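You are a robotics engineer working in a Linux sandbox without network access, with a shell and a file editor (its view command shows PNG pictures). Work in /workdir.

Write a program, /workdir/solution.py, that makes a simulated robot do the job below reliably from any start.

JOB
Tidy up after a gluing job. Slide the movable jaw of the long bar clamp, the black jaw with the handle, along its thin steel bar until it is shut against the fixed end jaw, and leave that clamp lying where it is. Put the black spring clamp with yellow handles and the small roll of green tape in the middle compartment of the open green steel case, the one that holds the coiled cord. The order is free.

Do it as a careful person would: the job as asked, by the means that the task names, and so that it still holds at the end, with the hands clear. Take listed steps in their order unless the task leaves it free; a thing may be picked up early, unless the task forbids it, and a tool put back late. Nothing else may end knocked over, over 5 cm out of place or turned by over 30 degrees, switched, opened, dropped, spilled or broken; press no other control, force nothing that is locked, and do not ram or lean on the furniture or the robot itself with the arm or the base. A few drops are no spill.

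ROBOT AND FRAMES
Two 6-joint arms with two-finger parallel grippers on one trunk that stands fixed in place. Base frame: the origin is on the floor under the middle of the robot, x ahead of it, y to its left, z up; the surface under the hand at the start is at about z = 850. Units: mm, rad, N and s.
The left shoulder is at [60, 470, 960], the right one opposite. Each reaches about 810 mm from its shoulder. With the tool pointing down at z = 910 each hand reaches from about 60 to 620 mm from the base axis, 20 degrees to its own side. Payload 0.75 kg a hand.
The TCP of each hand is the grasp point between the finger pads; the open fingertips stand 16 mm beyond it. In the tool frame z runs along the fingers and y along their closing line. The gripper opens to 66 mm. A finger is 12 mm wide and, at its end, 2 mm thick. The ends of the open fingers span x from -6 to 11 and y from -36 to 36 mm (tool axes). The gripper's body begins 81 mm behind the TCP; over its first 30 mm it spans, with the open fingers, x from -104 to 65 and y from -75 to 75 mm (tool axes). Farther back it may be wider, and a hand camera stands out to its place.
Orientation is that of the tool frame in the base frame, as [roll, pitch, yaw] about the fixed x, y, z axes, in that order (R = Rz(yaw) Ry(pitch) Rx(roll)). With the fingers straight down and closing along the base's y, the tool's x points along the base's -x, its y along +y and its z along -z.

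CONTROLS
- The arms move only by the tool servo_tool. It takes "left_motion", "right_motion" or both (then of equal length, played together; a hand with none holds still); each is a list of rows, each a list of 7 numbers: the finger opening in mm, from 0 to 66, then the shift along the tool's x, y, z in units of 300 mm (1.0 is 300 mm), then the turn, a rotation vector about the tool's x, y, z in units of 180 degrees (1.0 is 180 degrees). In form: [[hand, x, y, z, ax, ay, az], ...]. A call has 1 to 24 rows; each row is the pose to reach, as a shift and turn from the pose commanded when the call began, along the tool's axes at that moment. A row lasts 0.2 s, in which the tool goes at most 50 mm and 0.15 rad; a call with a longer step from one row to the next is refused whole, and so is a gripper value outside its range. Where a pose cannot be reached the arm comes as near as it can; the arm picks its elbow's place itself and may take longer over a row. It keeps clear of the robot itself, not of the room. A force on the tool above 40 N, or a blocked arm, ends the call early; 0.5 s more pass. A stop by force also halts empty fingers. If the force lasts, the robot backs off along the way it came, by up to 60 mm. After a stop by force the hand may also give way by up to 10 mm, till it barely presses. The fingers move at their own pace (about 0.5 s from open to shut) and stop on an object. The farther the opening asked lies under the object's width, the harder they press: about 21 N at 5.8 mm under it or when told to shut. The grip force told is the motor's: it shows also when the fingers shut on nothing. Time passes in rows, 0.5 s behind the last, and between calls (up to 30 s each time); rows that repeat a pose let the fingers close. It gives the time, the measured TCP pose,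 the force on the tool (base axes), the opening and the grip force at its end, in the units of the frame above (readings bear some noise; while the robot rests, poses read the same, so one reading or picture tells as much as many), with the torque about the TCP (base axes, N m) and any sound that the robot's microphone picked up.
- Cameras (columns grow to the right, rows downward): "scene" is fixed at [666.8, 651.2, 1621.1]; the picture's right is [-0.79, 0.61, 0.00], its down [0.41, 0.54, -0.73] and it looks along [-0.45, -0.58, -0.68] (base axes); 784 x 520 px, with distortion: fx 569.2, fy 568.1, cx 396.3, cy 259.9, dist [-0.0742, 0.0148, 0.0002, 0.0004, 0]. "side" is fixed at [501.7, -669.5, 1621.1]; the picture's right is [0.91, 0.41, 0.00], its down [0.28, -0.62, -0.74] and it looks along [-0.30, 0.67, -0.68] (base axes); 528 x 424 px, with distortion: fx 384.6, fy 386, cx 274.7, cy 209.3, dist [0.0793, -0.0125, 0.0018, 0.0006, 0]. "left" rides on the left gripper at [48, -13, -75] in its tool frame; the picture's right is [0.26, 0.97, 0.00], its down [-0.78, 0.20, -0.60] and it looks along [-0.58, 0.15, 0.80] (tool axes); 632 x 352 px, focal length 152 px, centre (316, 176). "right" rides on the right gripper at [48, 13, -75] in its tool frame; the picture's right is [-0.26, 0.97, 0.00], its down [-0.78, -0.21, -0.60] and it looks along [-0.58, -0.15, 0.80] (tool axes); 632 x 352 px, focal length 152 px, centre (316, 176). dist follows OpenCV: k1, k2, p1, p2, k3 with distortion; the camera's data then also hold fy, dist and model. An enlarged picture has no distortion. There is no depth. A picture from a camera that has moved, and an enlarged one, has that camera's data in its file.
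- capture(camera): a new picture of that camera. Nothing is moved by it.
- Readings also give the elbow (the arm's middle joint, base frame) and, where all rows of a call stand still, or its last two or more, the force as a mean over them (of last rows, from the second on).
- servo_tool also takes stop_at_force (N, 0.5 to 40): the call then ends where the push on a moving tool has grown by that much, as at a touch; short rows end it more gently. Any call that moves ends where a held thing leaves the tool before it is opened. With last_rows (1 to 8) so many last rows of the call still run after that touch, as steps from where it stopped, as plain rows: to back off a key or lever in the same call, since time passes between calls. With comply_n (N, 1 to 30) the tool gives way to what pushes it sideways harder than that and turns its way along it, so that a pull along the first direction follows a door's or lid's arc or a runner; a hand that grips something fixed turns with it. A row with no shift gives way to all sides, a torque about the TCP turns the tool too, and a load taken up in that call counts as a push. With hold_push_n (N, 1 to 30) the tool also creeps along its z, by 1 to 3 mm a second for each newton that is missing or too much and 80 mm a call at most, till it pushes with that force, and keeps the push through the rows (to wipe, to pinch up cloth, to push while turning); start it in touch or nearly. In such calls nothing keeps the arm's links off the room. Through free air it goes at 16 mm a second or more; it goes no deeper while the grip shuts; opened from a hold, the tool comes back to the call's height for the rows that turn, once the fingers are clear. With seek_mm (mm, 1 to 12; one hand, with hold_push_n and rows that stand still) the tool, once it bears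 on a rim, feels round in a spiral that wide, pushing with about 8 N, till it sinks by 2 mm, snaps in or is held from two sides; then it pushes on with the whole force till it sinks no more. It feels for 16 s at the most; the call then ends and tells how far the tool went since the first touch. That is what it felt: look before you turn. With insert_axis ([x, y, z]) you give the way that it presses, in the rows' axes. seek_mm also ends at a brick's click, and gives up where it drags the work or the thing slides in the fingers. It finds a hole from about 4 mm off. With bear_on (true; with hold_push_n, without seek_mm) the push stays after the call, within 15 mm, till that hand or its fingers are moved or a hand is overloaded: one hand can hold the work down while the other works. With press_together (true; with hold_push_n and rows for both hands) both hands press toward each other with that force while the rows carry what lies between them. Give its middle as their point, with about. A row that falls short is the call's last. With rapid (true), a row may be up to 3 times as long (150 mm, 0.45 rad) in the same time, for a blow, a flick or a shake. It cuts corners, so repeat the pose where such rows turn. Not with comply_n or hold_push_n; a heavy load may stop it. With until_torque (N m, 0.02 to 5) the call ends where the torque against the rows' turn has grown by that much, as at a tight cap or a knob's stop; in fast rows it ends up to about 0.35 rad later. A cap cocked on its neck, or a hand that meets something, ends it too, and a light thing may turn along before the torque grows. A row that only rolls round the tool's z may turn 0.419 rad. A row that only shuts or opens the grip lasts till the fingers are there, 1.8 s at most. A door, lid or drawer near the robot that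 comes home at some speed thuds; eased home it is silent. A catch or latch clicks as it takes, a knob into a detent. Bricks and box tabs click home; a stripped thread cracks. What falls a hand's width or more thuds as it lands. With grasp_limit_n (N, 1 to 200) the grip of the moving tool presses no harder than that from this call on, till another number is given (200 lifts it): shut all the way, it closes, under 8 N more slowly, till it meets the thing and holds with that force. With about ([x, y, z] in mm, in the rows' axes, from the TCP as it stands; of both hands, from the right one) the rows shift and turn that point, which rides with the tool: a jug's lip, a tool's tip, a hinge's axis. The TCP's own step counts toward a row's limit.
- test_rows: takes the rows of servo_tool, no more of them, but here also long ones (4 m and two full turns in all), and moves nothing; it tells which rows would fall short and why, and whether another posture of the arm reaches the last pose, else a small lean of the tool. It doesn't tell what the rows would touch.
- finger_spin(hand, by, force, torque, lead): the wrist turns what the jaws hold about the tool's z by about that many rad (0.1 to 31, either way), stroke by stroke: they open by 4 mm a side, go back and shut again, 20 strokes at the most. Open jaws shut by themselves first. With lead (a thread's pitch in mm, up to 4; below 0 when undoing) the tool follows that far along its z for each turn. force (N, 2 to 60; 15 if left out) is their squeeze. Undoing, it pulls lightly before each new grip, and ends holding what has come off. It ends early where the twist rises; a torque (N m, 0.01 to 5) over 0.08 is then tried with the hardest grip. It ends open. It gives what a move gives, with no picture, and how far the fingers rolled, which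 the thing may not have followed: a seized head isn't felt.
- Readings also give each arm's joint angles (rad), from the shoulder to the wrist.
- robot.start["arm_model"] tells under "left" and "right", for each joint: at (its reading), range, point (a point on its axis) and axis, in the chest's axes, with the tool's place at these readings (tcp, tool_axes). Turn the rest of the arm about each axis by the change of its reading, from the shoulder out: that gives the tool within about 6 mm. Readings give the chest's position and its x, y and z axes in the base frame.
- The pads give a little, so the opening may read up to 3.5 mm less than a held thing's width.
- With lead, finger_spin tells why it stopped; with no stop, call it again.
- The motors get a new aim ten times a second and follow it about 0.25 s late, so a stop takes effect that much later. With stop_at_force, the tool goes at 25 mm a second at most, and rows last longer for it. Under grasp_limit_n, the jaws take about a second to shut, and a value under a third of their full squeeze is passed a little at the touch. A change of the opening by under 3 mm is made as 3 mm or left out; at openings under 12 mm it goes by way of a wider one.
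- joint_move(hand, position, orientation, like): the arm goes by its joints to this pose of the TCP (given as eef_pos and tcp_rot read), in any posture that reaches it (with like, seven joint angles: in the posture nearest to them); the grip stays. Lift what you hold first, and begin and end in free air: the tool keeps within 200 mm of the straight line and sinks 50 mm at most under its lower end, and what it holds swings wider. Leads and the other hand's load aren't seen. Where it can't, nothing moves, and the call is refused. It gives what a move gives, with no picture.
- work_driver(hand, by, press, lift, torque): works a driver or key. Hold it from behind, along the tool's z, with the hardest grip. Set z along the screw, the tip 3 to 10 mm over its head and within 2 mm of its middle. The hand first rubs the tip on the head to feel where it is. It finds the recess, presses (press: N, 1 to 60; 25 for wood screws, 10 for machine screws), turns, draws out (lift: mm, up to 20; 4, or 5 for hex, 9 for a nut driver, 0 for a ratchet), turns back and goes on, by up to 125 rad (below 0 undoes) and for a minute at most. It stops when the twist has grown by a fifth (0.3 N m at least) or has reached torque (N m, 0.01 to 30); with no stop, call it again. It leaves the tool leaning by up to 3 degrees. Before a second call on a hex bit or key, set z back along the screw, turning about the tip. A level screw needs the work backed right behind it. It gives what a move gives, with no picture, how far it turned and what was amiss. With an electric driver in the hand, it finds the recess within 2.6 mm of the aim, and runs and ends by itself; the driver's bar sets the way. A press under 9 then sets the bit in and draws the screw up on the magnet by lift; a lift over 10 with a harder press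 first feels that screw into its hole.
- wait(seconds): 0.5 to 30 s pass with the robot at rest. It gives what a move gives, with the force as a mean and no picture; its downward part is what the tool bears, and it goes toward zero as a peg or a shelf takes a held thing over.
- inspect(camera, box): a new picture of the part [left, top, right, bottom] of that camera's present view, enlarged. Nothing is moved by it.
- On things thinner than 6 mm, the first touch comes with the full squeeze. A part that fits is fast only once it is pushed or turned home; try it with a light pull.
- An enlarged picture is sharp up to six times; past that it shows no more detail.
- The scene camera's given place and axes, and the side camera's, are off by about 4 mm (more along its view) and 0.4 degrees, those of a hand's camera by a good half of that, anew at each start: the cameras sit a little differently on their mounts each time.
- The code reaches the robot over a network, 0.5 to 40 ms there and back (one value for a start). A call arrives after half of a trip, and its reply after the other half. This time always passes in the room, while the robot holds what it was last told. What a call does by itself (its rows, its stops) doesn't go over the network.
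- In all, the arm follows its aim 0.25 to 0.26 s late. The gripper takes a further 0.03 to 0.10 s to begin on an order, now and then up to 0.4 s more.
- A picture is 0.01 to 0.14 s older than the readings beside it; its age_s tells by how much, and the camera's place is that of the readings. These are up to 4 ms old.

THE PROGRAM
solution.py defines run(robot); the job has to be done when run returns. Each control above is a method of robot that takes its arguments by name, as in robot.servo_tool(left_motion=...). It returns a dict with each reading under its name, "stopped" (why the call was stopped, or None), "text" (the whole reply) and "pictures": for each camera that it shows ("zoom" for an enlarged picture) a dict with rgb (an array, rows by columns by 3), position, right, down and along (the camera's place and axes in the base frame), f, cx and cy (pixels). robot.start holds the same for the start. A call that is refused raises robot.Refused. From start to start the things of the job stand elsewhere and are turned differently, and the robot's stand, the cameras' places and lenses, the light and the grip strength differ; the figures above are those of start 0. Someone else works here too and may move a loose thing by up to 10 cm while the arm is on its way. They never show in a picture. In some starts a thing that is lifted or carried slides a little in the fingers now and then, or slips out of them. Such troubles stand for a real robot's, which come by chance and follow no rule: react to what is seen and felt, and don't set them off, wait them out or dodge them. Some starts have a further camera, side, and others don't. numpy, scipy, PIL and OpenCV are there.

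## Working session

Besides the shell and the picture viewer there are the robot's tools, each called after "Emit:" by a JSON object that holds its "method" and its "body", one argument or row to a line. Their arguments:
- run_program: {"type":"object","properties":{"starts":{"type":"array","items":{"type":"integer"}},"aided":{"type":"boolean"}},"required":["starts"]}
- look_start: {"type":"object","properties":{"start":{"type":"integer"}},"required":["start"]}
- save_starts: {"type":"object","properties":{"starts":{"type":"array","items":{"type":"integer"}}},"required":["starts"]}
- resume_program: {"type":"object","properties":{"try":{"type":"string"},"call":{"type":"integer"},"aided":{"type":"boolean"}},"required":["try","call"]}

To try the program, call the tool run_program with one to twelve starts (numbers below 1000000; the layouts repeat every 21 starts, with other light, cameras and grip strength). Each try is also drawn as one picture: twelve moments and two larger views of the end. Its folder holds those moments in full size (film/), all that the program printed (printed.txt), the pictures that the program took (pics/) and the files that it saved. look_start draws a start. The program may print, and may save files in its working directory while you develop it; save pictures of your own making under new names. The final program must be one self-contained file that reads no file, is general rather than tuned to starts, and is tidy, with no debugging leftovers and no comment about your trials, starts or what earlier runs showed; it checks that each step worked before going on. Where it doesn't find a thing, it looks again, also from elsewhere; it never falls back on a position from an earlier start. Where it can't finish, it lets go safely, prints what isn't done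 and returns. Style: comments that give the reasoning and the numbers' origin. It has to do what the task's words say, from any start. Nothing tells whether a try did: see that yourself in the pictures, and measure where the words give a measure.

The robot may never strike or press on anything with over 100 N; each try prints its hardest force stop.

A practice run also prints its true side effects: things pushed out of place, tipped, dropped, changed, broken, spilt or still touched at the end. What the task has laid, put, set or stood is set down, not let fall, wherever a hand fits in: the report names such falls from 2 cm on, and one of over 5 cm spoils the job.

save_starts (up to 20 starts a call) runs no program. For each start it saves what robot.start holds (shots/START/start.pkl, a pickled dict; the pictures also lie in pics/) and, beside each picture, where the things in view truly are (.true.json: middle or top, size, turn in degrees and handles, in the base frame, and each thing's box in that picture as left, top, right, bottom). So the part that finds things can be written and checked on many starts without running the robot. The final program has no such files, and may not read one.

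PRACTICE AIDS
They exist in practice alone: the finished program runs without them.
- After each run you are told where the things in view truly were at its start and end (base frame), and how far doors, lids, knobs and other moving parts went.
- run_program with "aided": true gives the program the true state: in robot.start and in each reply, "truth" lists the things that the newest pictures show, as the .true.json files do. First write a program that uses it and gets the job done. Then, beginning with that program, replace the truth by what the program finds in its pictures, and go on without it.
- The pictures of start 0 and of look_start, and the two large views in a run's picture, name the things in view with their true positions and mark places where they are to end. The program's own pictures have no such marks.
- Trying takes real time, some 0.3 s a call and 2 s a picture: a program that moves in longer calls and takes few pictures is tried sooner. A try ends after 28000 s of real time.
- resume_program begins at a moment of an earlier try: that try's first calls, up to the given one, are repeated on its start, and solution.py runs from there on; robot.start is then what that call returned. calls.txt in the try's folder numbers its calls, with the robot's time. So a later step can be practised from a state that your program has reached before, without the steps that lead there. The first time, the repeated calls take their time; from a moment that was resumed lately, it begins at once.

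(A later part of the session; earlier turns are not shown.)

Emit:
{"method": "run_program", "body": {
  "starts": [0,2,3,4,5,6],
  "aided": true
}}

```text
start 0: the program ran to its end; ended at 180 s after 144 calls; force stops 0; side effects: none; picture: runs/011_start0/film.png
truly, at the start (base frame, mm): bar clamp jaw middle [330.0, -299.0, 864.0], slid to 100.0 (shut -35.0, open 300.0); spring clamp middle [474.0, 34.0, 862.0], turned -110.0 degrees; steel case middle bay top [367.0, 355.0, 854.0], turned -90.0 degrees; insulating tape middle [351.0, 42.0, 859.0], turned -125.0 degrees; steel drill case latch middle [254.0, 200.0, 902.0], turned to 172.0 degrees (shut 0.0, open 172.0); square battery catch middle [332.0, 177.0, 883.0], turned to -0.0 degrees (shut 0.0, open 7.0); square battery middle [351.0, 216.0, 883.0], turned 90.0 degrees; old cordless drill middle [456.0, 255.0, 883.0], turned 90.0 degrees; old cordless drill trigger middle [463.0, 254.0, 883.0], slid to -0.0 (shut 0.0, open 8.0); steel case handle middle [229.0, 347.0, 897.0], turned to 28.2 degrees (shut 0.0, open 85.0); box charger plug middle [445.0, 305.0, 871.0], turned -174.0 degrees; box charger cord middle [365.0, 375.0, 871.0]; bar clamp middle [308.0, -284.0, 864.0], turned 0.0 degrees; steel drill case middle [406.0, 350.0, 896.0], turned -90.0 degrees; old cordless drill chuck middle [508.0, 362.0, 882.0], turned to 0.4 degrees (shut 0.0, open 360.0); sanding block middle [580.0, -150.0, 865.0], turned -10.0 degrees
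truly, at the end (base frame, mm): bar clamp jaw middle [331.0, -439.0, 864.0], slid to -35.0 (shut -35.0, open 300.0); spring clamp middle [352.0, 346.0, 891.0], turned 1.0 degrees; steel case middle bay top [367.0, 355.0, 854.0], turned -90.0 degrees; insulating tape middle [375.0, 399.0, 874.0], turned 58.0 degrees; steel drill case latch middle [254.0, 200.0, 902.0], turned to 172.0 degrees (shut 0.0, open 172.0); steel case handle middle [229.0, 347.0, 897.0], turned to 28.3 degrees (shut 0.0, open 85.0); square battery middle [351.0, 216.0, 883.0], turned 90.0 degrees; box charger cord middle [365.0, 376.0, 869.0]; bar clamp middle [306.0, -288.0, 860.0], turned 1.0 degrees; steel drill case middle [406.0, 350.0, 896.0], turned -90.0 degrees; box charger plug middle [446.0, 305.0, 871.0], turned -51.0 degrees; old cordless drill trigger middle [463.0, 254.0, 883.0], slid to -0.0 (shut 0.0, open 8.0); old cordless drill middle [456.0, 255.0, 883.0], turned 90.0 degrees; box charger middle [387.0, 492.0, 903.0], turned -90.0 degrees
truly, parts that move: bar clamp jaw slides from -35 (shut) to 300 (open) mm: 100 at the start, -35 to 100.2 on the way, -35 at the end; steel drill case latch turns from 0 (shut) to 172 (open) degrees: 172 at the start, 172 to 172 on the way, 172 at the end; square battery catch turns from 0 (shut) to 7 (open) degrees: -0 at the start, -0 to -0 on the way, -0 at the end; old cordless drill trigger slides from 0 (shut) to 8 (open) mm: -0 at the start, -0 to -0 on the way, -0 at the end; steel case handle turns from 0 (shut) to 85 (open) degrees: 28.2 at the start, 28.2 to 28.3 on the way, 28.3 at the end; old cordless drill chuck turns from 0 (shut) to 360 (open) degrees: 0.4 at the start, 0.4 to 0.4 on the way, 0.4 at the end; steel drill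 case latch turns from 0 (shut) to 172 (open) degrees: 172 at the start, 172 to 172 on the way, 172 at the end; steel drill case latch turns from 0 (shut) to 172 (open) degrees: 172 at the start, 172 to 172 on the way, 172 at the end
Trying again: the tape lies elsewhere now.

start 2: the program ran to its end; ended at 192 s after 150 calls; force stops 0; side effects: none; picture: runs/011_start2/film.png
truly, at the start (base frame, mm): bar clamp jaw middle [330.0, -250.0, 864.0], slid to 100.0 (shut -35.0, open 300.0); spring clamp middle [537.0, 103.0, 862.0], turned -63.0 degrees; steel case middle bay top [367.0, 405.0, 854.0], turned -90.0 degrees; insulating tape middle [394.0, 115.0, 859.0], turned -118.0 degrees; steel drill case latch middle [254.0, 250.0, 902.0], turned to 172.0 degrees (shut 0.0, open 172.0); square battery catch middle [332.0, 227.0, 883.0], turned to -0.0 degrees (shut 0.0, open 7.0); square battery middle [351.0, 266.0, 883.0], turned 90.0 degrees; bar clamp middle [308.0, -234.0, 864.0], turned 0.0 degrees; steel case handle middle [229.0, 397.0, 897.0], turned to 28.2 degrees (shut 0.0, open 85.0); old cordless drill middle [456.0, 305.0, 883.0], turned 90.0 degrees; old cordless drill trigger middle [463.0, 304.0, 883.0], slid to -0.0 (shut 0.0, open 8.0); box charger plug middle [446.0, 355.0, 871.0], turned -174.0 degrees; sanding block middle [580.0, -100.0, 865.0], turned -10.0 degrees; box charger cord middle [365.0, 425.0, 871.0]; steel drill case middle [406.0, 400.0, 896.0], turned -90.0 degrees
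truly, at the end (base frame, mm): bar clamp jaw middle [330.0, -250.0, 864.0], slid to 100.0 (shut -35.0, open 300.0); spring clamp middle [347.0, 399.0, 885.0], turned 2.0 degrees; steel case middle bay top [367.0, 405.0, 854.0], turned -90.0 degrees; insulating tape middle [378.0, 456.0, 869.0], turned -13.0 degrees; steel drill case latch middle [254.0, 250.0, 902.0], turned to 172.0 degrees (shut 0.0, open 172.0); steel case handle middle [229.0, 397.0, 897.0], turned to 28.4 degrees (shut 0.0, open 85.0); square battery middle [351.0, 266.0, 883.0], turned 90.0 degrees; bar clamp middle [308.0, -234.0, 864.0], turned 0.0 degrees; box charger cord middle [367.0, 420.0, 868.0]; steel drill case latch middle [254.0, 550.0, 902.0], turned to 172.0 degrees (shut 0.0, open 172.0); box charger plug middle [446.0, 355.0, 871.0], turned 172.0 degrees; old cordless drill trigger middle [463.0, 304.0, 883.0], slid to -0.0 (shut 0.0, open 8.0); steel drill case middle [406.0, 400.0, 896.0], turned -90.0 degrees; old cordless drill middle [456.0, 305.0, 883.0], turned 90.0 degrees; box charger middle [388.0, 542.0, 903.0], turned -90.0 degrees
truly, parts that move: bar clamp jaw slides from -35 (shut) to 300 (open) mm: 100 at the start, 100 to 100 on the way, 100 at the end; steel drill case latch turns from 0 (shut) to 172 (open) degrees: 172 at the start, 172 to 172 on the way, 172 at the end; square battery catch turns from 0 (shut) to 7 (open) degrees: -0 at the start, -0 to -0 on the way, -0 at the end; steel case handle turns from 0 (shut) to 85 (open) degrees: 28.2 at the start, 28.2 to 28.4 on the way, 28.4 at the end; old cordless drill trigger slides from 0 (shut) to 8 (open) mm: -0 at the start, -0 to -0 on the way, -0 at the end; steel drill case latch turns from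 0 (shut) to 172 (open) degrees: 172 at the start, 172 to 172 on the way, 172 at the end; steel drill case latch turns from 0 (shut) to 172 (open) degrees: 172 at the start, 172 to 172 on the way, 172 at the end; old cordless drill chuck turns from 0 (shut) to 360 (open) degrees: 0.4 at the start, 0.4 to 0.4 on the way, 0.4 at the end
Trying again: the spring clamp isn't where it was.
Trying again: the fingers didn't get hold as they should.
Trying again: the fingers didn't get hold as they should.
Trying again: the bar clamp isn't where it was.
Trying again: the bar clamp isn't where it was.
Trying again: the bar clamp isn't where it was.
Trying again: the bar clamp isn't where it was.
Not done: the bar clamp wasn't seen to be shut.

start 3: the program ran to its end; ended at 359 s after 311 calls; force stops 1, the hardest at 40 N; side effects: none; picture: runs/011_start3/film.png
truly, at the start (base frame, mm): bar clamp jaw middle [330.0, -300.0, 864.0], slid to 100.0 (shut -35.0, open 300.0); spring clamp middle [452.0, 66.0, 862.0], turned 151.0 degrees; steel case middle bay top [367.0, 355.0, 854.0], turned -90.0 degrees; insulating tape middle [303.0, 91.0, 859.0], turned 103.0 degrees; steel drill case latch middle [254.0, 200.0, 902.0], turned to 172.0 degrees (shut 0.0, open 172.0); square battery catch middle [332.0, 177.0, 883.0], turned to -0.0 degrees (shut 0.0, open 7.0); square battery middle [351.0, 216.0, 883.0], turned 90.0 degrees; old cordless drill middle [456.0, 255.0, 883.0], turned 90.0 degrees; old cordless drill trigger middle [463.0, 254.0, 883.0], slid to -0.0 (shut 0.0, open 8.0); steel case handle middle [229.0, 347.0, 897.0], turned to 28.2 degrees (shut 0.0, open 85.0); bar clamp middle [308.0, -284.0, 864.0], turned 0.0 degrees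; box charger plug middle [446.0, 305.0, 871.0], turned -174.0 degrees; sanding block middle [580.0, -150.0, 865.0], turned -10.0 degrees; box charger cord middle [365.0, 375.0, 871.0]; steel drill case middle [406.0, 350.0, 896.0], turned -90.0 degrees; old cordless drill chuck middle [508.0, 362.0, 882.0], turned to 0.4 degrees (shut 0.0, open 360.0)
truly, at the end (base frame, mm): bar clamp jaw middle [331.0, -301.0, 864.0], slid to 100.0 (shut -35.0, open 300.0); spring clamp middle [452.0, 66.0, 862.0], turned 151.0 degrees; steel case middle bay top [367.0, 355.0, 854.0], turned -90.0 degrees; insulating tape middle [375.0, 392.0, 872.0], turned 148.0 degrees; steel drill case latch middle [254.0, 200.0, 902.0], turned to 172.0 degrees (shut 0.0, open 172.0); steel case handle middle [229.0, 347.0, 897.0], turned to 28.3 degrees (shut 0.0, open 85.0); square battery catch middle [332.0, 177.0, 883.0], turned to -0.0 degrees (shut 0.0, open 7.0); square battery middle [351.0, 216.0, 883.0], turned 90.0 degrees; bar clamp middle [309.0, -285.0, 864.0], turned 0.0 degrees; box charger cord middle [367.0, 372.0, 871.0]; steel drill case middle [406.0, 350.0, 896.0], turned -90.0 degrees; box charger plug middle [446.0, 305.0, 871.0], turned -160.0 degrees; old cordless drill trigger middle [463.0, 254.0, 883.0], slid to -0.0 (shut 0.0, open 8.0); old cordless drill middle [456.0, 255.0, 883.0], turned 90.0 degrees; box charger middle [388.0, 492.0, 903.0], turned -90.0 degrees
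truly, parts that move: bar clamp jaw slides from -35 (shut) to 300 (open) mm: 100 at the start, 100 to 100 on the way, 100 at the end; steel drill case latch turns from 0 (shut) to 172 (open) degrees: 172 at the start, 172 to 172 on the way, 172 at the end; square battery catch turns from 0 (shut) to 7 (open) degrees: -0 at the start, -0 to -0 on the way, -0 at the end; old cordless drill trigger slides from 0 (shut) to 8 (open) mm: -0 at the start, -0 to -0 on the way, -0 at the end; steel case handle turns from 0 (shut) to 85 (open) degrees: 28.2 at the start, 28.2 to 28.3 on the way, 28.3 at the end; old cordless drill chuck turns from 0 (shut) to 360 (open) degrees: 0.4 at the start, 0.4 to 0.4 on the way, 0.4 at the end; steel drill case latch turns from 0 (shut) to 172 (open) degrees: 172 at the start, 172 to 172 on the way, 172 at the end; steel drill case latch turns from 0 (shut) to 172 (open) degrees: 172 at the start, 172 to 172 on the way, 172 at the end
Trying again: the spring clamp isn't where it was.
Trying again: the spring clamp isn't where it was.
Trying again: the spring clamp isn't where it was.
Trying again: the spring clamp isn't where it was.
Trying again: the spring clamp isn't where it was.
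Trying again: the spring clamp isn't where it was.
Trying again: the spring clamp isn't where it was.
Trying again: the spring clamp isn't where it was.
Trying again: the spring clamp isn't where it was.
Trying again: the spring clamp isn't where it was.
Trying again: the spring clamp isn't where it was.
Trying again: the spring clamp isn't where it was.
Trying again: the spring clamp isn't where it was.
Not done: the spring clamp didn't get into the case.
Trying again: the fingers didn't get hold as they should.
Trying again: the bar clamp isn't where it was.
Trying again: the left hand was stopped (stopped in row 2 (left hand): the force on the tool passed its limit at 40 N (the readings are from after the stop); the commanded pose is now the measured one).
Trying again: the fingers didn't get hold as they should.
Trying again: the bar clamp isn't where it was.
Not done: the bar clamp wasn't seen to be shut.

start 4: the program ran to its end; ended at 185 s after 143 calls; force stops 0; side effects: none; picture: runs/011_start4/film.png
truly, at the start (base frame, mm): bar clamp jaw middle [380.0, -299.0, 864.0], slid to 100.0 (shut -35.0, open 300.0); spring clamp middle [548.0, -32.0, 862.0], turned 180.0 degrees; steel case middle bay top [417.0, 355.0, 854.0], turned -90.0 degrees; insulating tape middle [433.0, 77.0, 859.0], turned -145.0 degrees; steel drill case latch middle [304.0, 200.0, 902.0], turned to 172.0 degrees (shut 0.0, open 172.0); square battery catch middle [382.0, 177.0, 883.0], turned to -0.0 degrees (shut 0.0, open 7.0); square battery middle [401.0, 216.0, 883.0], turned 90.0 degrees; steel case handle middle [279.0, 347.0, 897.0], turned to 28.2 degrees (shut 0.0, open 85.0); bar clamp middle [358.0, -284.0, 864.0], turned 0.0 degrees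; old cordless drill middle [506.0, 255.0, 883.0], turned 90.0 degrees; old cordless drill trigger middle [513.0, 254.0, 883.0], slid to -0.0 (shut 0.0, open 8.0); box charger plug middle [495.0, 305.0, 871.0], turned -174.0 degrees; box charger cord middle [415.0, 375.0, 871.0]; steel drill case middle [456.0, 350.0, 896.0], turned -90.0 degrees; sanding block middle [630.0, -150.0, 865.0], turned -10.0 degrees
truly, at the end (base frame, mm): bar clamp jaw middle [381.0, -437.0, 864.0], slid to -35.0 (shut -35.0, open 300.0); spring clamp middle [399.0, 347.0, 883.0], turned 1.0 degrees; steel case middle bay top [417.0, 355.0, 854.0], turned -90.0 degrees; insulating tape middle [424.0, 399.0, 871.0], turned -135.0 degrees; steel drill case latch middle [304.0, 200.0, 902.0], turned to 172.0 degrees (shut 0.0, open 172.0); steel case handle middle [279.0, 347.0, 897.0], turned to 28.4 degrees (shut 0.0, open 85.0); square battery middle [401.0, 216.0, 883.0], turned 90.0 degrees; bar clamp middle [357.0, -286.0, 860.0], turned 1.0 degrees; box charger cord middle [415.0, 375.0, 869.0]; steel drill case middle [456.0, 350.0, 896.0], turned -90.0 degrees; box charger plug middle [497.0, 305.0, 871.0], turned -63.0 degrees; box charger middle [437.0, 492.0, 903.0], turned -90.0 degrees; old cordless drill trigger middle [513.0, 254.0, 883.0], slid to -0.0 (shut 0.0, open 8.0); old cordless drill middle [506.0, 255.0, 883.0], turned 90.0 degrees
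truly, parts that move: bar clamp jaw slides from -35 (shut) to 300 (open) mm: 100 at the start, -35 to 100 on the way, -35 at the end; steel drill case latch turns from 0 (shut) to 172 (open) degrees: 172 at the start, 172 to 172 on the way, 172 at the end; square battery catch turns from 0 (shut) to 7 (open) degrees: -0 at the start, -0 to -0 on the way, -0 at the end; steel case handle turns from 0 (shut) to 85 (open) degrees: 28.2 at the start, 28.2 to 28.4 on the way, 28.4 at the end; old cordless drill trigger slides from 0 (shut) to 8 (open) mm: -0 at the start, -0 to -0 on the way, -0 at the end; steel drill case latch turns from 0 (shut) to 172 (open) degrees: 172 at the start, 172 to 172 on the way, 172 at the end; steel drill case latch turns from 0 (shut) to 172 (open) degrees: 172 at the start, 172 to 172 on the way, 172 at the end; old cordless drill chuck turns from 0 (shut) to 360 (open) degrees: 0.4 at the start, 0.4 to 0.4 on the way, 0.4 at the end

start 5: the program ran to its end; ended at 340 s after 236 calls; force stops 0; side effects: none; picture: runs/011_start5/film.png
truly, at the start (base frame, mm): bar clamp jaw middle [430.0, -199.0, 864.0], slid to 100.0 (shut -35.0, open 300.0); spring clamp middle [604.0, 124.0, 862.0], turned -49.0 degrees; steel case middle bay top [467.0, 455.0, 854.0], turned -90.0 degrees; insulating tape middle [382.0, 157.0, 859.0], turned 36.0 degrees; steel drill case latch middle [354.0, 300.0, 902.0], turned to 172.0 degrees (shut 0.0, open 172.0); square battery middle [451.0, 316.0, 883.0], turned 90.0 degrees; bar clamp middle [408.0, -184.0, 864.0], turned 0.0 degrees; steel case handle middle [329.0, 447.0, 897.0], turned to 28.2 degrees (shut 0.0, open 85.0); old cordless drill middle [556.0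, 355.0, 883.0], turned 90.0 degrees; old cordless drill trigger middle [563.0, 354.0, 883.0], slid to -0.0 (shut 0.0, open 8.0)
truly, at the end (base frame, mm): bar clamp jaw middle [431.0, -337.0, 864.0], slid to -35.0 (shut -35.0, open 300.0); spring clamp middle [604.0, 124.0, 862.0], turned -49.0 degrees; steel case middle bay top [467.0, 455.0, 854.0], turned -90.0 degrees; insulating tape middle [479.0, 482.0, 883.0], turned -88.0 degrees; steel drill case latch middle [354.0, 300.0, 902.0], turned to 172.0 degrees (shut 0.0, open 172.0); steel case handle middle [329.0, 447.0, 897.0], turned to 28.2 degrees (shut 0.0, open 85.0); bar clamp middle [408.0, -187.0, 860.0], turned 0.0 degrees; square battery middle [451.0, 316.0, 883.0], turned 90.0 degrees
truly, parts that move: bar clamp jaw slides from -35 (shut) to 300 (open) mm: 100 at the start, -35 to 100 on the way, -35 at the end; steel drill case latch turns from 0 (shut) to 172 (open) degrees: 172 at the start, 172 to 172 on the way, 172 at the end; steel case handle turns from 0 (shut) to 85 (open) degrees: 28.2 at the start, 28.2 to 28.2 on the way, 28.2 at the end; old cordless drill trigger slides from 0 (shut) to 8 (open) mm: -0 at the start, -0 to -0 on the way, -0 at the end; old cordless drill chuck turns from 0 (shut) to 360 (open) degrees: 0.4 at the start, 0.4 to 0.4 on the way, 0.4 at the end; steel drill case lid turns from 0 (shut) to 121 (open) degrees: 121 at the start, 121 to 121 on the way, 121 at the end; steel drill case latch turns from 0 (shut) to 172 (open) degrees: 172 at the start, 172 to 172 on the way, 172 at the end; steel drill case latch turns from 0 (shut) to 172 (open) degrees: 172 at the start, 172 to 172 on the way, 172 at the end
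Trying again: the spring clamp isn't where it was.
Trying again: the spring clamp isn't where it was.
Trying again: the spring clamp isn't where it was.
Trying again: the spring clamp isn't where it was.
Trying again: the spring clamp isn't where it was.
Trying again: the spring clamp isn't where it was.
Trying again: the spring clamp isn't where it was.
Trying again: the spring clamp isn't where it was.
Trying again: the spring clamp isn't where it was.
Trying again: the spring clamp isn't where it was.
Trying again: the spring clamp isn't where it was.
Trying again: the spring clamp isn't where it was.
Trying again: the spring clamp isn't where it was.
Not done: the spring clamp didn't get into the case.
Trying again: the bar clamp isn't where it was.
Trying again: the bar clamp isn't where it was.
Trying again: the bar clamp isn't where it was.

start 6: the program ran to its end; ended at 322 s after 264 calls; force stops 0; side effects: none; picture: runs/011_start6/film.png
truly, at the start (base frame, mm): bar clamp jaw middle [330.0, -250.0, 864.0], slid to 100.0 (shut -35.0, open 300.0); spring clamp middle [474.0, 114.0, 862.0], turned 152.0 degrees; steel case middle bay top [367.0, 405.0, 854.0], turned -90.0 degrees; insulating tape middle [313.0, 126.0, 859.0], turned -160.0 degrees; steel drill case latch middle [254.0, 250.0, 902.0], turned to 172.0 degrees (shut 0.0, open 172.0); square battery catch middle [332.0, 227.0, 883.0], turned to -0.0 degrees (shut 0.0, open 7.0); square battery middle [351.0, 266.0, 883.0], turned 90.0 degrees; steel case handle middle [229.0, 397.0, 897.0], turned to 28.2 degrees (shut 0.0, open 85.0); old cordless drill middle [456.0, 305.0, 883.0], turned 90.0 degrees; old cordless drill trigger middle [463.0, 304.0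, 883.0], slid to -0.0 (shut 0.0, open 8.0); bar clamp middle [308.0, -234.0, 864.0], turned 0.0 degrees; box charger plug middle [446.0, 355.0, 871.0], turned -174.0 degrees; sanding block middle [580.0, -100.0, 865.0], turned -10.0 degrees; box charger cord middle [365.0, 425.0, 871.0]; steel drill case middle [406.0, 400.0, 896.0], turned -90.0 degrees
truly, at the end (base frame, mm): bar clamp jaw middle [330.0, -250.0, 864.0], slid to 100.0 (shut -35.0, open 300.0); spring clamp middle [474.0, 114.0, 862.0], turned 152.0 degrees; steel case middle bay top [367.0, 405.0, 854.0], turned -90.0 degrees; insulating tape middle [378.0, 450.0, 870.0], turned -18.0 degrees; steel drill case latch middle [254.0, 250.0, 902.0], turned to 172.0 degrees (shut 0.0, open 172.0); steel case handle middle [229.0, 397.0, 897.0], turned to 28.3 degrees (shut 0.0, open 85.0); square battery middle [351.0, 266.0, 883.0], turned 90.0 degrees; bar clamp middle [308.0, -234.0, 864.0], turned 0.0 degrees; box charger cord middle [366.0, 426.0, 871.0]; box charger plug middle [446.0, 355.0, 871.0], turned -157.0 degrees; old cordless drill trigger middle [463.0, 304.0, 883.0], slid to -0.0 (shut 0.0, open 8.0); steel drill case middle [406.0, 400.0, 896.0], turned -90.0 degrees; old cordless drill middle [456.0, 305.0, 883.0], turned 90.0 degrees
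truly, parts that move: bar clamp jaw slides from -35 (shut) to 300 (open) mm: 100 at the start, 100 to 100 on the way, 100 at the end; steel drill case latch turns from 0 (shut) to 172 (open) degrees: 172 at the start, 172 to 172 on the way, 172 at the end; square battery catch turns from 0 (shut) to 7 (open) degrees: -0 at the start, -0 to -0 on the way, -0 at the end; steel case handle turns from 0 (shut) to 85 (open) degrees: 28.2 at the start, 28.2 to 28.3 on the way, 28.3 at the end; old cordless drill trigger slides from 0 (shut) to 8 (open) mm: -0 at the start, -0 to -0 on the way, -0 at the end; steel drill case latch turns from 0 (shut) to 172 (open) degrees: 172 at the start, 172 to 172 on the way, 172 at the end; steel drill case latch turns from 0 (shut) to 172 (open) degrees: 172 at the start, 172 to 172 on the way, 172 at the end; old cordless drill chuck turns from 0 (shut) to 360 (open) degrees: 0.4 at the start, 0.4 to 0.4 on the way, 0.4 at the end
Trying again: the spring clamp isn't where it was.
Trying again: the spring clamp isn't where it was.
Trying again: the spring clamp isn't where it was.
Trying again: the spring clamp isn't where it was.
Trying again: the spring clamp isn't where it was.
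Trying again: the spring clamp isn't where it was.
Trying again: the spring clamp isn't where it was.
Trying again: the spring clamp isn't where it was.
Trying again: the spring clamp isn't where it was.
Trying again: the spring clamp isn't where it was.
Trying again: the spring clamp isn't where it was.
Trying again: the spring clamp isn't where it was.
Trying again: the spring clamp isn't where it was.
Not done: the spring clamp didn't get into the case.
Trying again: the bar clamp isn't where it was.
Trying again: the bar clamp isn't where it was.
Trying again: the bar clamp isn't where it was.
Trying again: the bar clamp isn't where it was.
Trying again: the bar clamp isn't where it was.
Not done: the bar clamp wasn't seen to be shut.
```

```bash
cd /workdir; for s in 2 3 5 6; do echo == $s; grep -v "^mv\|truth\|release\|let_go" runs/011_start$s/log.txt | cut -c1-190 | awk '!seen[substr($0,1,22)]++ || n[substr($0,1,22)]++<2' | head -48; done
```

```text
== 2
  * find_case  -> S(P(404.5,402.5,0.4d,g0.0,z850) m=0.88 sh=1.00) 2.3s
  * find_clamp  -> S(P(346.7,-418.7,0.8d,g135.5,z850) m=1.10 sh=0.97) 1.1s
  * find_loose  tape -> S(P(391.0,119.0,0.0d,g0.0,z850) m=0.89 sh=1.00) 0.0s
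  * find_loose  spring clamp -> S(P(517.0,92.0,297.4d,g0.0,z850) m=0.69 sh=1.00) 0.7s
look l #0 fix=True d [ 0.2 -5.2 -6.3] [-1.3  1.7  3.2] off [ 0.2 -5.2 -6.3] tw [-1.3  1.7  3.2]
  * missing  -> ['tape', 'spring clamp'] 0.4s
  * plan tape -> left G([[ -4.  -22.7  22. ] yaw -10 lean [ 0. -0.]] o34 w16) P(371.2,448.2,100.4d,g0.0,z864) 2.1s
look l #1 fix=True d [-6.7  8.2 10.4] [-4.4  0.7 -2.3] off [-6.4  3.1  4. ] tw [-4.4  2.9  0.9]
  * fit P(391.0,119.0,0.0d,g0.0,z850) -> S(P(390.5,117.5,0.0d,g0.0,z850) m=0.90 sh=0.96)
look l #2 fix=True d [-0.3  0.  -0.3] [0.1 0.4 0.5] off [-6.7  3.1  3.7] tw [-4.3  3.3  1.4]
  * fit P(390.5,117.5,0.0d,g0.0,z850) -> S(P(390.5,118.0,0.0d,g0.0,z850) m=0.90 sh=0.84)
grip l 0.0 -> 13.3 20.0 [[387.2  95.7 871.2] yaw -10 lean [ 0.  -0.2]]
  * take left G([[ -4.  -22.7  22. ] yaw -10 lean [ 0. -0.]] o34 w16) P(390.5,118.0,0.0d,g0.0,z850) -> None 0.0s
  * pick left tape G([[ -4.  -22.7  22. ] yaw -10 lean [ 0. -0.]] o34 w16) -> P(390.5,118.0,0.0d,g0.0,z850) 0.8s
look l #3 fix=False d [0. 0. 0.] [0. 0. 0.] off [ 0.2 -5.2 -6.3] tw [-1.5  1.5  3.2]
  * fit P(368.7,427.5,100.1d,g0.0,z970) -> S(P(367.1,425.0,100.1d,g0.0,z970) m=0.94 sh=0.67)
grip l 25.0 -> 24.8 0.1 [[395.6 450.9 885. ] yaw 91 lean [-0.1  0.2]]
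  * put left tape G([[ -3.3 -22.3  21.2] yaw -10 lean [ 0.  -0.2]] o34 w16) P(371.2,448.2,100.4d,g0.0,z864) -> None 0.1s
look l #4 fix=True d [-6.3  1.6 19.4] [-2.8 -1.4 -3.1] off [-6.1 -3.5 13.1] tw [-4.2  0.3  0.1]
  * missing  -> ['spring clamp'] 0.4s
  * plan spring clamp -> left G([[11.6 -1.2 27.6] yaw -0 lean [  6.9 -11.5]] o66 w54) P(410.0,50.0,317.4d,g0.0,z850) 2.5s
look l #5 fix=True d [ 1.6  4.9 -1.8] [ 0.4 -0.2 -1.3] off [-5.1  7.8  2.1] tw [-4.3  2.6  0. ]
  * fit P(517.0,92.0,297.4d,g0.0,z850) -> S(P(518.0,91.0,297.4d,g0.0,z850) m=0.56 sh=0.56)
look l #6 fix=True d [ 0.3 -0.3  1.1] [-0.3 -0.1  0.3] off [-4.8  7.6  3.3] tw [-4.6  2.5  0.3]
  * fit P(518.0,91.0,297.4d,g0.0,z850) -> S(P(517.5,91.0,297.4d,g0.0,z850) m=0.52 sh=0.51)
  * find_loose  spring clamp 318 718 -109 291 850.0 -> None 0.3s
  ! pick the spring clamp isn't where it was
PRINT Trying again: the spring clamp isn't where it was.
look l #7 fix=True d [ 0.5 -1.4 -1.9] [-0.2  0.  -0.3] off [-5.7 -4.9 11.3] tw [-4.3  0.3 -0.2]
  * missing  -> ['spring clamp'] 0.3s
  * find_loose  spring clamp -> S(P(517.0,92.0,297.4d,g0.0,z850) m=0.71 sh=1.00) 0.8s
  * plan spring clamp -> left G([[12.4  0.  23.9] yaw 0 lean [ -0.  -17.2]] o66 w54) P(410.0,50.0,297.4d,g0.0,z850) 2.7s
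look l #8 fix=True d [ 1.2 -0.6  2.2] [-0.1 -0.4  0. ] off [-3.6  7.   5.5] tw [-4.7  2.1  0.3]
  * fit P(517.0,92.0,297.4d,g0.0,z850) -> S(P(519.0,91.5,297.4d,g0.0,z850) m=0.66 sh=0.40)
look l #9 fix=True d [ 0.8  0.8 -0.4] [-0.1  0.1  0.6] off [-2.9  7.8  5.1] tw [-4.8  2.1  0.9]
  * fit P(519.0,91.5,297.4d,g0.0,z850) -> S(P(518.5,92.0,297.4d,g0.0,z850) m=0.55 sh=0.39)
look l #10 fix=True d [-0.2  0.3 -0.2] [-0.  -0.  -0.1] off [-3.   8.   4.9] tw [-4.9  2.1  0.8]
  * fit P(518.5,92.0,297.4d,g0.0,z850) -> S(P(518.5,92.0,297.4d,g0.0,z850) m=0.57 sh=0.39)
grip l 66.0 -> 65.9 0.0 [[526.   77.8 898.7] yaw -63 lean [-16.3  -8.8]]
  ! take the fingers didn't get hold as they should
  ! pick the fingers didn't get hold as they should
PRINT Trying again: the fingers didn't get hold as they should.
  * plan spring clamp -> left G([[12.4  0.  23.9] yaw 0 lean [ -0.  -17.2]] o66 w54) P(410.0,50.0,297.4d,g0.0,z850) 3.0s
look l #11 fix=True d [-0.4 -0.8  0.8] [ 0.1 -0.  -0.5] off [-3.5  7.3  5.7] tw [-4.8  2.1  0.2]
  * fit P(518.5,92.0,297.4d,g0.0,z850) -> S(P(517.5,91.0,297.4d,g0.0,z850) m=0.69 sh=0.40)
look l #12 fix=True d [0.3 0.4 1.2] [-0.2 -0.2  0.5] off [-3.1  7.7  6.8] tw [-4.9  1.8  0.8]
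  * fit P(517.5,91.0,297.4d,g0.0,z850) -> S(P(517.5,91.5,297.8d,g0.0,z850) m=0.61 sh=0.34)
grip l 0.0 -> 56.5 20.2 [[523.1  81.4 873.5] yaw -62 lean [-15.3  -8.1]]
== 3
  * find_case  -> S(P(413.5,352.0,-0.3d,g0.0,z850) m=0.86 sh=1.00) 2.3s
  * find_clamp  -> S(P(347.3,-471.9,0.2d,g137.4,z850) m=1.10 sh=1.00) 0.8s
  * find_loose  tape -> S(P(306.0,95.0,0.0d,g0.0,z850) m=0.85 sh=1.00) 0.0s
  * find_loose  spring clamp -> S(P(458.5,91.5,150.9d,g0.0,z850) m=0.71 sh=1.00) 0.7s
look l #0 fix=True d [ 1.9  1.9 11.6] [-1.  -0.1  4.1] off [ 1.9  1.9 11.6] tw [-1.  -0.1  4.1]
  * missing  -> ['tape', 'spring clamp'] 0.3s
  * plan tape -> left G([[-19.1 -16.1  25.6] yaw -50 lean [ 7.4 -8.8]] o34 w16) P(380.7,398.2,39.7d,g0.0,z864) 2.0s
look l #1 fix=True d [ -1.4   0.6 -14.5] [-1.4 -0.2  0. ] off [ 0.5  2.4 -2.8] tw [-2.1  0.5  4.2]
  * fit P(306.0,95.0,0.0d,g0.0,z850) -> S(P(306.5,93.0,0.0d,g0.0,z850) m=0.89 sh=0.94)
look l #2 fix=True d [0.6 0.6 0.2] [-0.1  0.1  0.1] off [ 1.1  3.  -2.7] tw [-2.3  0.6  4.2]
  * fit P(306.5,93.0,0.0d,g0.0,z850) -> S(P(306.5,93.0,0.0d,g0.0,z850) m=0.90 sh=0.89)
grip l 0.0 -> 13.8 33.4 [[287.5  76.5 876.9] yaw -50 lean [ 7.4 -8.9]]
  * take left G([[-19.1 -16.1  25.6] yaw -50 lean [ 7.4 -8.8]] o34 w16) P(306.5,93.0,0.0d,g0.0,z850) -> None 0.0s
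  * pick left tape G([[-19.1 -16.1  25.6] yaw -50 lean [ 7.4 -8.8]] o34 w16) -> P(306.5,93.0,0.0d,g0.0,z850) 0.8s
look l #3 fix=False d [0. 0. 0.] [0. 0. 0.] off [ 1.9  1.9 11.6] tw [-1.  -0.   4.1]
  * fit P(378.2,378.4,40.3d,g0.0,z968) -> S(P(375.6,382.4,40.3d,g0.0,z968) m=0.85 sh=0.71)
grip l 24.9 -> 24.8 0.0 [[377.6 369.2 897.5] yaw -11 lean [10.8 -1.8]]
  * put left tape G([[-19.  -16.5  26.9] yaw -50 lean [ 7.4 -8.9]] o34 w16) P(380.7,398.2,39.7d,g0.0,z864) -> None 0.1s
look l #4 fix=True d [ 0.4 -0.5 -4.5] [-0.3 -0.1 -0. ] off [2.3 1.3 7.2] tw [-1.3 -0.2  4.1]
  * missing  -> ['spring clamp'] 0.3s
  * plan spring clamp -> left G([[-19.4  28.   28.8] yaw 169 lean [-17.5  15. ]] o32 w13) P(410.0,30.0,130.9d,g0.0,z850) 1.7s
look l #5 fix=True d [ 0.6 -0.6  0. ] [-0.5  0.2 -0.8] off [ 1.8  2.2 -1.6] tw [-2.7  0.3  3.4]
  * fit P(458.5,91.5,150.9d,g0.0,z850) -> S(P(460.0,91.0,150.9d,g0.0,z850) m=0.84 sh=0.40)
look l #6 fix=True d [-0.1  0.7 -0.3] [-0.1  0.1  0.2] off [ 1.7  3.  -1.9] tw [-2.8  0.4  3.6]
  * fit P(460.0,91.0,150.9d,g0.0,z850) -> S(P(458.9,90.5,152.2d,g0.0,z850) m=0.11 sh=0.48)
  * find_loose  spring clamp 259 659 -109 291 850.0 -> None 0.3s
  ! pick the spring clamp isn't where it was
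PRINT Trying again: the spring clamp isn't where it was.
look l #7 fix=True d [ 0.3 -0.1 -2.1] [-0.2 -0.  -0.1] off [2.6 1.2 5. ] tw [-1.6 -0.2  4. ]
  * missing  -> ['spring clamp'] 0.3s
  * find_loose  spring clamp -> S(P(459.0,91.0,150.9d,g0.0,z850) m=0.70 sh=1.00) 0.9s
  * plan spring clamp -> left G([[-19.4  28.   28.8] yaw 169 lean [-17.5  15. ]] o32 w13) P(410.0,30.0,130.9d,g0.0,z850) 1.9s
look l #8 fix=True d [ 0.3 -0.5  0.3] [ 0.1 -0.1 -0.1] off [ 2.   2.5 -1.6] tw [-2.7  0.3  3.5]
  * fit P(459.0,91.0,150.9d,g0.0,z850) -> S(P(460.0,91.0,151.7d,g0.0,z850) m=0.83 sh=0.33)
look l #9 fix=True d [-0.2  0.4 -0.3] [-0.1  0.   0.1] off [ 1.8  2.9 -1.9] tw [-2.8  0.3  3.6]
  * fit P(460.0,91.0,151.7d,g0.0,z850) -> S(P(460.5,91.0,151.3d,g0.0,z850) m=0.18 sh=0.45)
  ! pick the spring clamp isn't where it was
PRINT Trying again: the spring clamp isn't where it was.
look l #10 fix=True d [ 0.3 -0.  -1.4] [-0.1 -0.1 -0.1] off [2.9 1.2 3.6] tw [-1.7 -0.2  3.9]
  * missing  -> ['spring clamp'] 0.3s
  * plan spring clamp -> left G([[-19.4  28.   28.8] yaw 169 lean [-17.5  15. ]] o32 w13) P(410.0,30.0,130.9d,g0.0,z850) 1.9s
look l #11 fix=True d [ 0.1 -0.2  0.2] [ 0.1 -0.  -0.2] off [ 1.8  2.6 -1.7] tw [-2.8  0.3  3.4]
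  * fit P(459.0,91.0,150.9d,g0.0,z850) -> S(P(460.5,91.5,151.3d,g0.0,z850) m=0.84 sh=0.39)
look l #12 fix=True d [ 0.2  0.5 -0.3] [-0.1  0.1  0. ] off [ 2.   3.1 -2.1] tw [-2.9  0.3  3.4]
  * fit P(460.5,91.5,151.3d,g0.0,z850) -> S(P(458.5,91.5,151.3d,g0.0,z850) m=0.18 sh=0.36)
  ! pick the spring clamp isn't where it was
PRINT Trying again: the spring clamp isn't where it was.
look l #13 fix=True d [ 0.3 -0.  -1. ] [-0.2  0.   0. ] off [3.2 1.1 2.7] tw [-1.8 -0.2  4. ]
== 5
  * find_case  -> S(P(519.0,449.0,-0.6d,g0.0,z850) m=0.92 sh=1.00) 2.2s
  * find_clamp  -> None 1.7s
  * find_loose  tape -> S(P(391.0,156.5,0.0d,g0.0,z850) m=0.85 sh=1.00) 0.0s
  * find_loose  spring clamp -> S(P(601.0,107.0,312.0d,g0.0,z850) m=0.75 sh=1.00) 0.7s
  * find_clamp  -> S(P(452.4,-370.0,0.1d,g137.1,z850) m=1.19 sh=1.00) 1.4s
look l #0 fix=True d [  0.6   7.3 -15.9] [ 2.5  0.3 -1.4] off [  0.6   7.3 -15.9] tw [ 2.5  0.3 -1.4]
  * missing  -> ['tape', 'spring clamp'] 0.3s
  * plan tape -> left G([[ 11.5 -19.9  22. ] yaw -150 lean [0. 0.]] o34 w16) P(486.5,495.3,239.4d,g0.0,z864) 2.5s
look l #1 fix=True d [10.3 -1.3 17.4] [-0.3  2.7 -0.1] off [10.9  5.9  1.5] tw [ 1.7  1.3 -1.6]
  * fit P(391.0,156.5,0.0d,g0.0,z850) -> S(P(390.5,156.0,0.0d,g0.0,z850) m=0.90 sh=0.90)
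look l #2 fix=True d [0.2 0.  0.1] [-0.1  0.2 -0.1] off [11.1  6.   1.5] tw [ 1.6  1.4 -1.7]
  * fit P(390.5,156.0,0.0d,g0.0,z850) -> S(P(390.5,156.0,0.0d,g0.0,z850) m=0.90 sh=0.82)
grip l 0.0 -> 13.6 32.4 [[401.4 136.  874.9] yaw -150 lean [-0.  -0.7]]
  * take left G([[ 11.5 -19.9  22. ] yaw -150 lean [0. 0.]] o34 w16) P(390.5,156.0,0.0d,g0.0,z850) -> None 0.0s
  * pick left tape G([[ 11.5 -19.9  22. ] yaw -150 lean [0. 0.]] o34 w16) -> P(390.5,156.0,0.0d,g0.0,z850) 0.8s
look l #3 fix=False d [0. 0. 0.] [0. 0. 0.] off [  0.7   7.3 -15.9] tw [ 2.5  0.4 -1.4]
  * fit P(484.0,475.1,240.2d,g0.0,z968) -> S(P(485.5,472.1,240.2d,g0.0,z968) m=0.85 sh=0.72)
grip l 25.6 -> 25.6 0.0 [[464.2 499.8 889. ] yaw 90 lean [-0.7  0.2]]
  * put left tape G([[ 10.9 -20.   24.9] yaw -150 lean [-0.  -0.7]] o34 w16) P(486.5,495.3,239.4d,g0.0,z864) -> None 0.2s
look l #4 fix=False d [0. 0. 0.] [0. 0. 0.] off [  0.6   7.3 -15.9] tw [ 2.5  0.3 -1.4]
  * missing  -> ['spring clamp'] 0.2s
  * plan spring clamp -> left G([[14.2  0.  24.1] yaw -0 lean [ -0.  -28.6]] o66 w54) P(510.0,130.0,272.0d,g0.0,z850) 1.9s
look l #5 fix=True d [-0.5 -2.7 -2. ] [ 0.6 -0.4  0.2] off [ 9.6  3.4 -2.2] tw [ 2.1  1.1 -1.4]
  * fit P(601.0,107.0,312.0d,g0.0,z850) -> S(P(602.0,106.0,310.7d,g0.0,z850) m=0.77 sh=0.18)
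  * find_loose  spring clamp 401 801 -93 307 850.0 -> None 0.3s
  ! pick the spring clamp isn't where it was
PRINT Trying again: the spring clamp isn't where it was.
look l #6 fix=False d [0. 0. 0.] [0. 0. 0.] off [  0.6   7.3 -15.9] tw [ 2.5  0.3 -1.4]
  * missing  -> ['spring clamp'] 0.1s
  * find_loose  spring clamp -> S(P(601.0,107.0,312.0d,g0.0,z850) m=0.75 sh=1.00) 0.7s
  * plan spring clamp -> left G([[14.2  0.  24.1] yaw -0 lean [ -0.  -28.6]] o66 w54) P(490.0,110.0,312.0d,g0.0,z850) 2.1s
look l #7 fix=True d [-0.2 -0.   0.1] [-0.  -0.  -0.1] off [ 9.4  3.4 -2.1] tw [ 2.   1.1 -1.5]
  * fit P(601.0,107.0,312.0d,g0.0,z850) -> S(P(602.0,106.0,310.3d,g0.0,z850) m=0.78 sh=0.21)
  ! pick the spring clamp isn't where it was
PRINT Trying again: the spring clamp isn't where it was.
look l #8 fix=False d [0. 0. 0.] [0. 0. 0.] off [  0.6   7.3 -15.9] tw [ 2.5  0.3 -1.4]
  * missing  -> ['spring clamp'] 0.2s
  * plan spring clamp -> left G([[14.2  0.  24.1] yaw -0 lean [ -0.  -28.6]] o66 w54) P(490.0,110.0,312.0d,g0.0,z850) 2.1s
look l #9 fix=True d [ 0.3 -0.  -0.3] [0.1 0.  0. ] off [ 9.7  3.3 -2.3] tw [ 2.1  1.1 -1.5]
  * fit P(601.0,107.0,312.0d,g0.0,z850) -> S(P(601.0,105.0,311.1d,g0.0,z850) m=0.77 sh=0.19)
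  ! pick the spring clamp isn't where it was
PRINT Trying again: the spring clamp isn't where it was.
look l #10 fix=False d [0. 0. 0.] [0. 0. 0.] off [  0.6   7.3 -15.9] tw [ 2.5  0.3 -1.4]
look l #11 fix=True d [-0.2  0.1 -0. ] [-0. -0.  0.] off [ 9.5  3.4 -2.3] tw [ 2.1  1.1 -1.5]
look l #12 fix=False d [0. 0. 0.] [0. 0. 0.] off [  0.6   7.3 -15.9] tw [ 2.5  0.3 -1.4]
look l #13 fix=True d [-0.1 -0.3 -0.1] [-0.  0. -0.] off [ 9.4  3.2 -2.4] tw [ 2.   1.1 -1.5]
look l #14 fix=True d [  3.2 -12.5  -2.1] [-3.3 -0.2 -0.8] off [  3.8  -5.2 -18.1] tw [-0.8  0.1 -2.1]
look l #15 fix=True d [-0.1  0.1  0.2] [ 0.1  0.  -0. ] off [ 9.3  3.2 -2.1] tw [ 2.1  1.1 -1.5]
== 6
  * find_case  -> S(P(416.0,398.5,0.4d,g0.0,z850) m=0.58 sh=1.00) 2.4s
  * find_clamp  -> S(P(353.1,-421.7,0.1d,g137.2,z850) m=1.19 sh=1.00) 1.4s
  * find_loose  tape -> S(P(321.5,123.5,0.0d,g0.0,z850) m=0.85 sh=1.00) 0.0s
  * find_loose  spring clamp -> S(P(487.5,133.0,153.0d,g0.0,z850) m=0.75 sh=0.94) 0.7s
look l #0 fix=True d [ 7.1 -2.5 -2.2] [ 3.2 -3.2  3. ] off [ 7.1 -2.5 -2.2] tw [ 3.2 -3.2  3. ]
  * missing  -> ['tape', 'spring clamp'] 0.3s
  * plan tape -> left G([[-17.6 -14.8  22. ] yaw -50 lean [ 0. -0.]] o34 w16) P(382.7,444.2,140.4d,g0.0,z864) 2.0s
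look l #1 fix=True d [ 0.3 -9.9 -1.6] [ 0.1 -0.3 -0.9] off [  7.4 -12.4  -3.9] tw [ 0.1 -4.9  2.1]
  * fit P(321.5,123.5,0.0d,g0.0,z850) -> S(P(322.5,123.0,0.0d,g0.0,z850) m=0.90 sh=0.95)
look l #2 fix=True d [-0.1 -0.   0.6] [-0.   0.2 -0.5] off [  7.3 -12.5  -3.3] tw [ 0.1 -4.8  1.7]
  * fit P(322.5,123.0,0.0d,g0.0,z850) -> S(P(321.5,123.0,0.0d,g0.0,z850) m=0.89 sh=0.85)
grip l 0.0 -> 13.0 28.2 [[304.1 108.8 872.2] yaw -50 lean [0.2 0.3]]
  * take left G([[-17.6 -14.8  22. ] yaw -50 lean [ 0. -0.]] o34 w16) P(321.5,123.0,0.0d,g0.0,z850) -> None 0.0s
  * pick left tape G([[-17.6 -14.8  22. ] yaw -50 lean [ 0. -0.]] o34 w16) -> P(321.5,123.0,0.0d,g0.0,z850) 0.7s
look l #3 fix=False d [0. 0. 0.] [0. 0. 0.] off [ 7.1 -2.5 -2.2] tw [ 3.5 -3.   3. ]
  * fit P(379.2,423.8,140.8d,g0.0,z972) -> S(P(378.2,420.3,140.8d,g0.0,z972) m=0.91 sh=0.66)
grip l 25.0 -> 24.9 0.1 [[407.4 447.8 886.3] yaw 91 lean [-0.4  0.2]]
  * put left tape G([[-17.4 -14.1  22.2] yaw -50 lean [0.2 0.3]] o34 w16) P(382.7,444.2,140.4d,g0.0,z864) -> None 0.1s
look l #4 fix=True d [-3.   1.6 -1.4] [-0.1 -0.4  1.1] off [ 4.2 -0.8 -3.7] tw [ 3.1 -3.6  4.1]
  * missing  -> ['spring clamp'] 0.4s
  * plan spring clamp -> left G([[-19.4  28.   28.8] yaw 169 lean [-17.5  15. ]] o32 w13) P(430.0,70.0,133.0d,g0.0,z850) 2.4s
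look l #5 fix=True d [-1.4 -3.   7.3] [-1.8 -0.7 -0.2] off [  5.6 -14.1   3.9] tw [-0.6 -5.3  1.8]
  * fit P(487.5,133.0,153.0d,g0.0,z850) -> S(P(485.5,133.0,153.0d,g0.0,z850) m=0.56 sh=0.42)
look l #6 fix=True d [ 0.5 -0.7 -0.4] [ 0.1  0.1 -0.5] off [  6.1 -14.9   3.6] tw [-0.5 -5.2  1.3]
  * fit P(485.5,133.0,153.0d,g0.0,z850) -> S(P(486.5,135.5,152.1d,g0.0,z850) m=0.01 sh=0.49)
  * find_loose  spring clamp 285 685 -67 333 850.0 -> None 0.3s
  ! pick the spring clamp isn't where it was
PRINT Trying again: the spring clamp isn't where it was.
look l #7 fix=True d [-0.9 -0.7 -0.2] [ 0.  -0.1  0.1] off [ 3.2 -1.6 -3.8] tw [ 3.2 -3.7  4.2]
  * missing  -> ['spring clamp'] 0.4s
  * find_loose  spring clamp -> S(P(487.5,133.5,153.0d,g0.0,z850) m=0.76 sh=0.94) 0.7s
  * plan spring clamp -> left G([[-19.4  28.   28.8] yaw 169 lean [-17.5  15. ]] o32 w13) P(430.0,70.0,133.0d,g0.0,z850) 2.4s
look l #8 fix=True d [-0.3  0.5  0.2] [ 0.1 -0.   0.6] off [  5.9 -14.4   3.8] tw [-0.3 -5.2  1.8]
  * fit P(487.5,133.5,153.0d,g0.0,z850) -> S(P(484.5,133.5,153.0d,g0.0,z850) m=0.56 sh=0.39)
look l #9 fix=True d [ 0.3 -0.8 -0.3] [-0.   0.1 -0.6] off [  6.2 -15.1   3.5] tw [-0.4 -5.1  1.2]
  * fit P(484.5,133.5,153.0d,g0.0,z850) -> S(P(484.5,134.5,153.8d,g0.0,z850) m=0.01 sh=0.49)
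  ! pick the spring clamp isn't where it was
PRINT Trying again: the spring clamp isn't where it was.
look l #10 fix=True d [-0.  -0.9 -0.2] [ 0.2  0.  -0.1] off [ 3.2 -2.4 -4. ] tw [ 3.4 -3.7  4. ]
  * missing  -> ['spring clamp'] 0.3s
  * plan spring clamp -> left G([[-19.4  28.   28.8] yaw 169 lean [-17.5  15. ]] o32 w13) P(430.0,70.0,133.0d,g0.0,z850) 2.7s
look l #11 fix=True d [0.1 0.7 0.5] [ 0.1 -0.2  0.6] off [  6.3 -14.5   3.9] tw [-0.2 -5.3  1.8]
  * fit P(487.5,133.5,153.0d,g0.0,z850) -> S(P(485.0,133.5,153.0d,g0.0,z850) m=0.53 sh=0.34)
  ! pick the spring clamp isn't where it was
PRINT Trying again: the spring clamp isn't where it was.
look l #12 fix=True d [ 0.4 -1.   1. ] [ 0.2 -0.1 -0.1] off [ 3.6 -3.4 -3. ] tw [ 3.6 -3.8  3.9]
look l #13 fix=True d [-0.6  1.  -0.4] [-0.3  0.1  0. ] off [  5.6 -13.5   3.6] tw [-0.5 -5.3  1.8]
  * fit P(486.0,132.5,152.1d,g0.0,z850) -> S(P(486.0,134.5,153.0d,g0.0,z850) m=0.58 sh=0.41)
```

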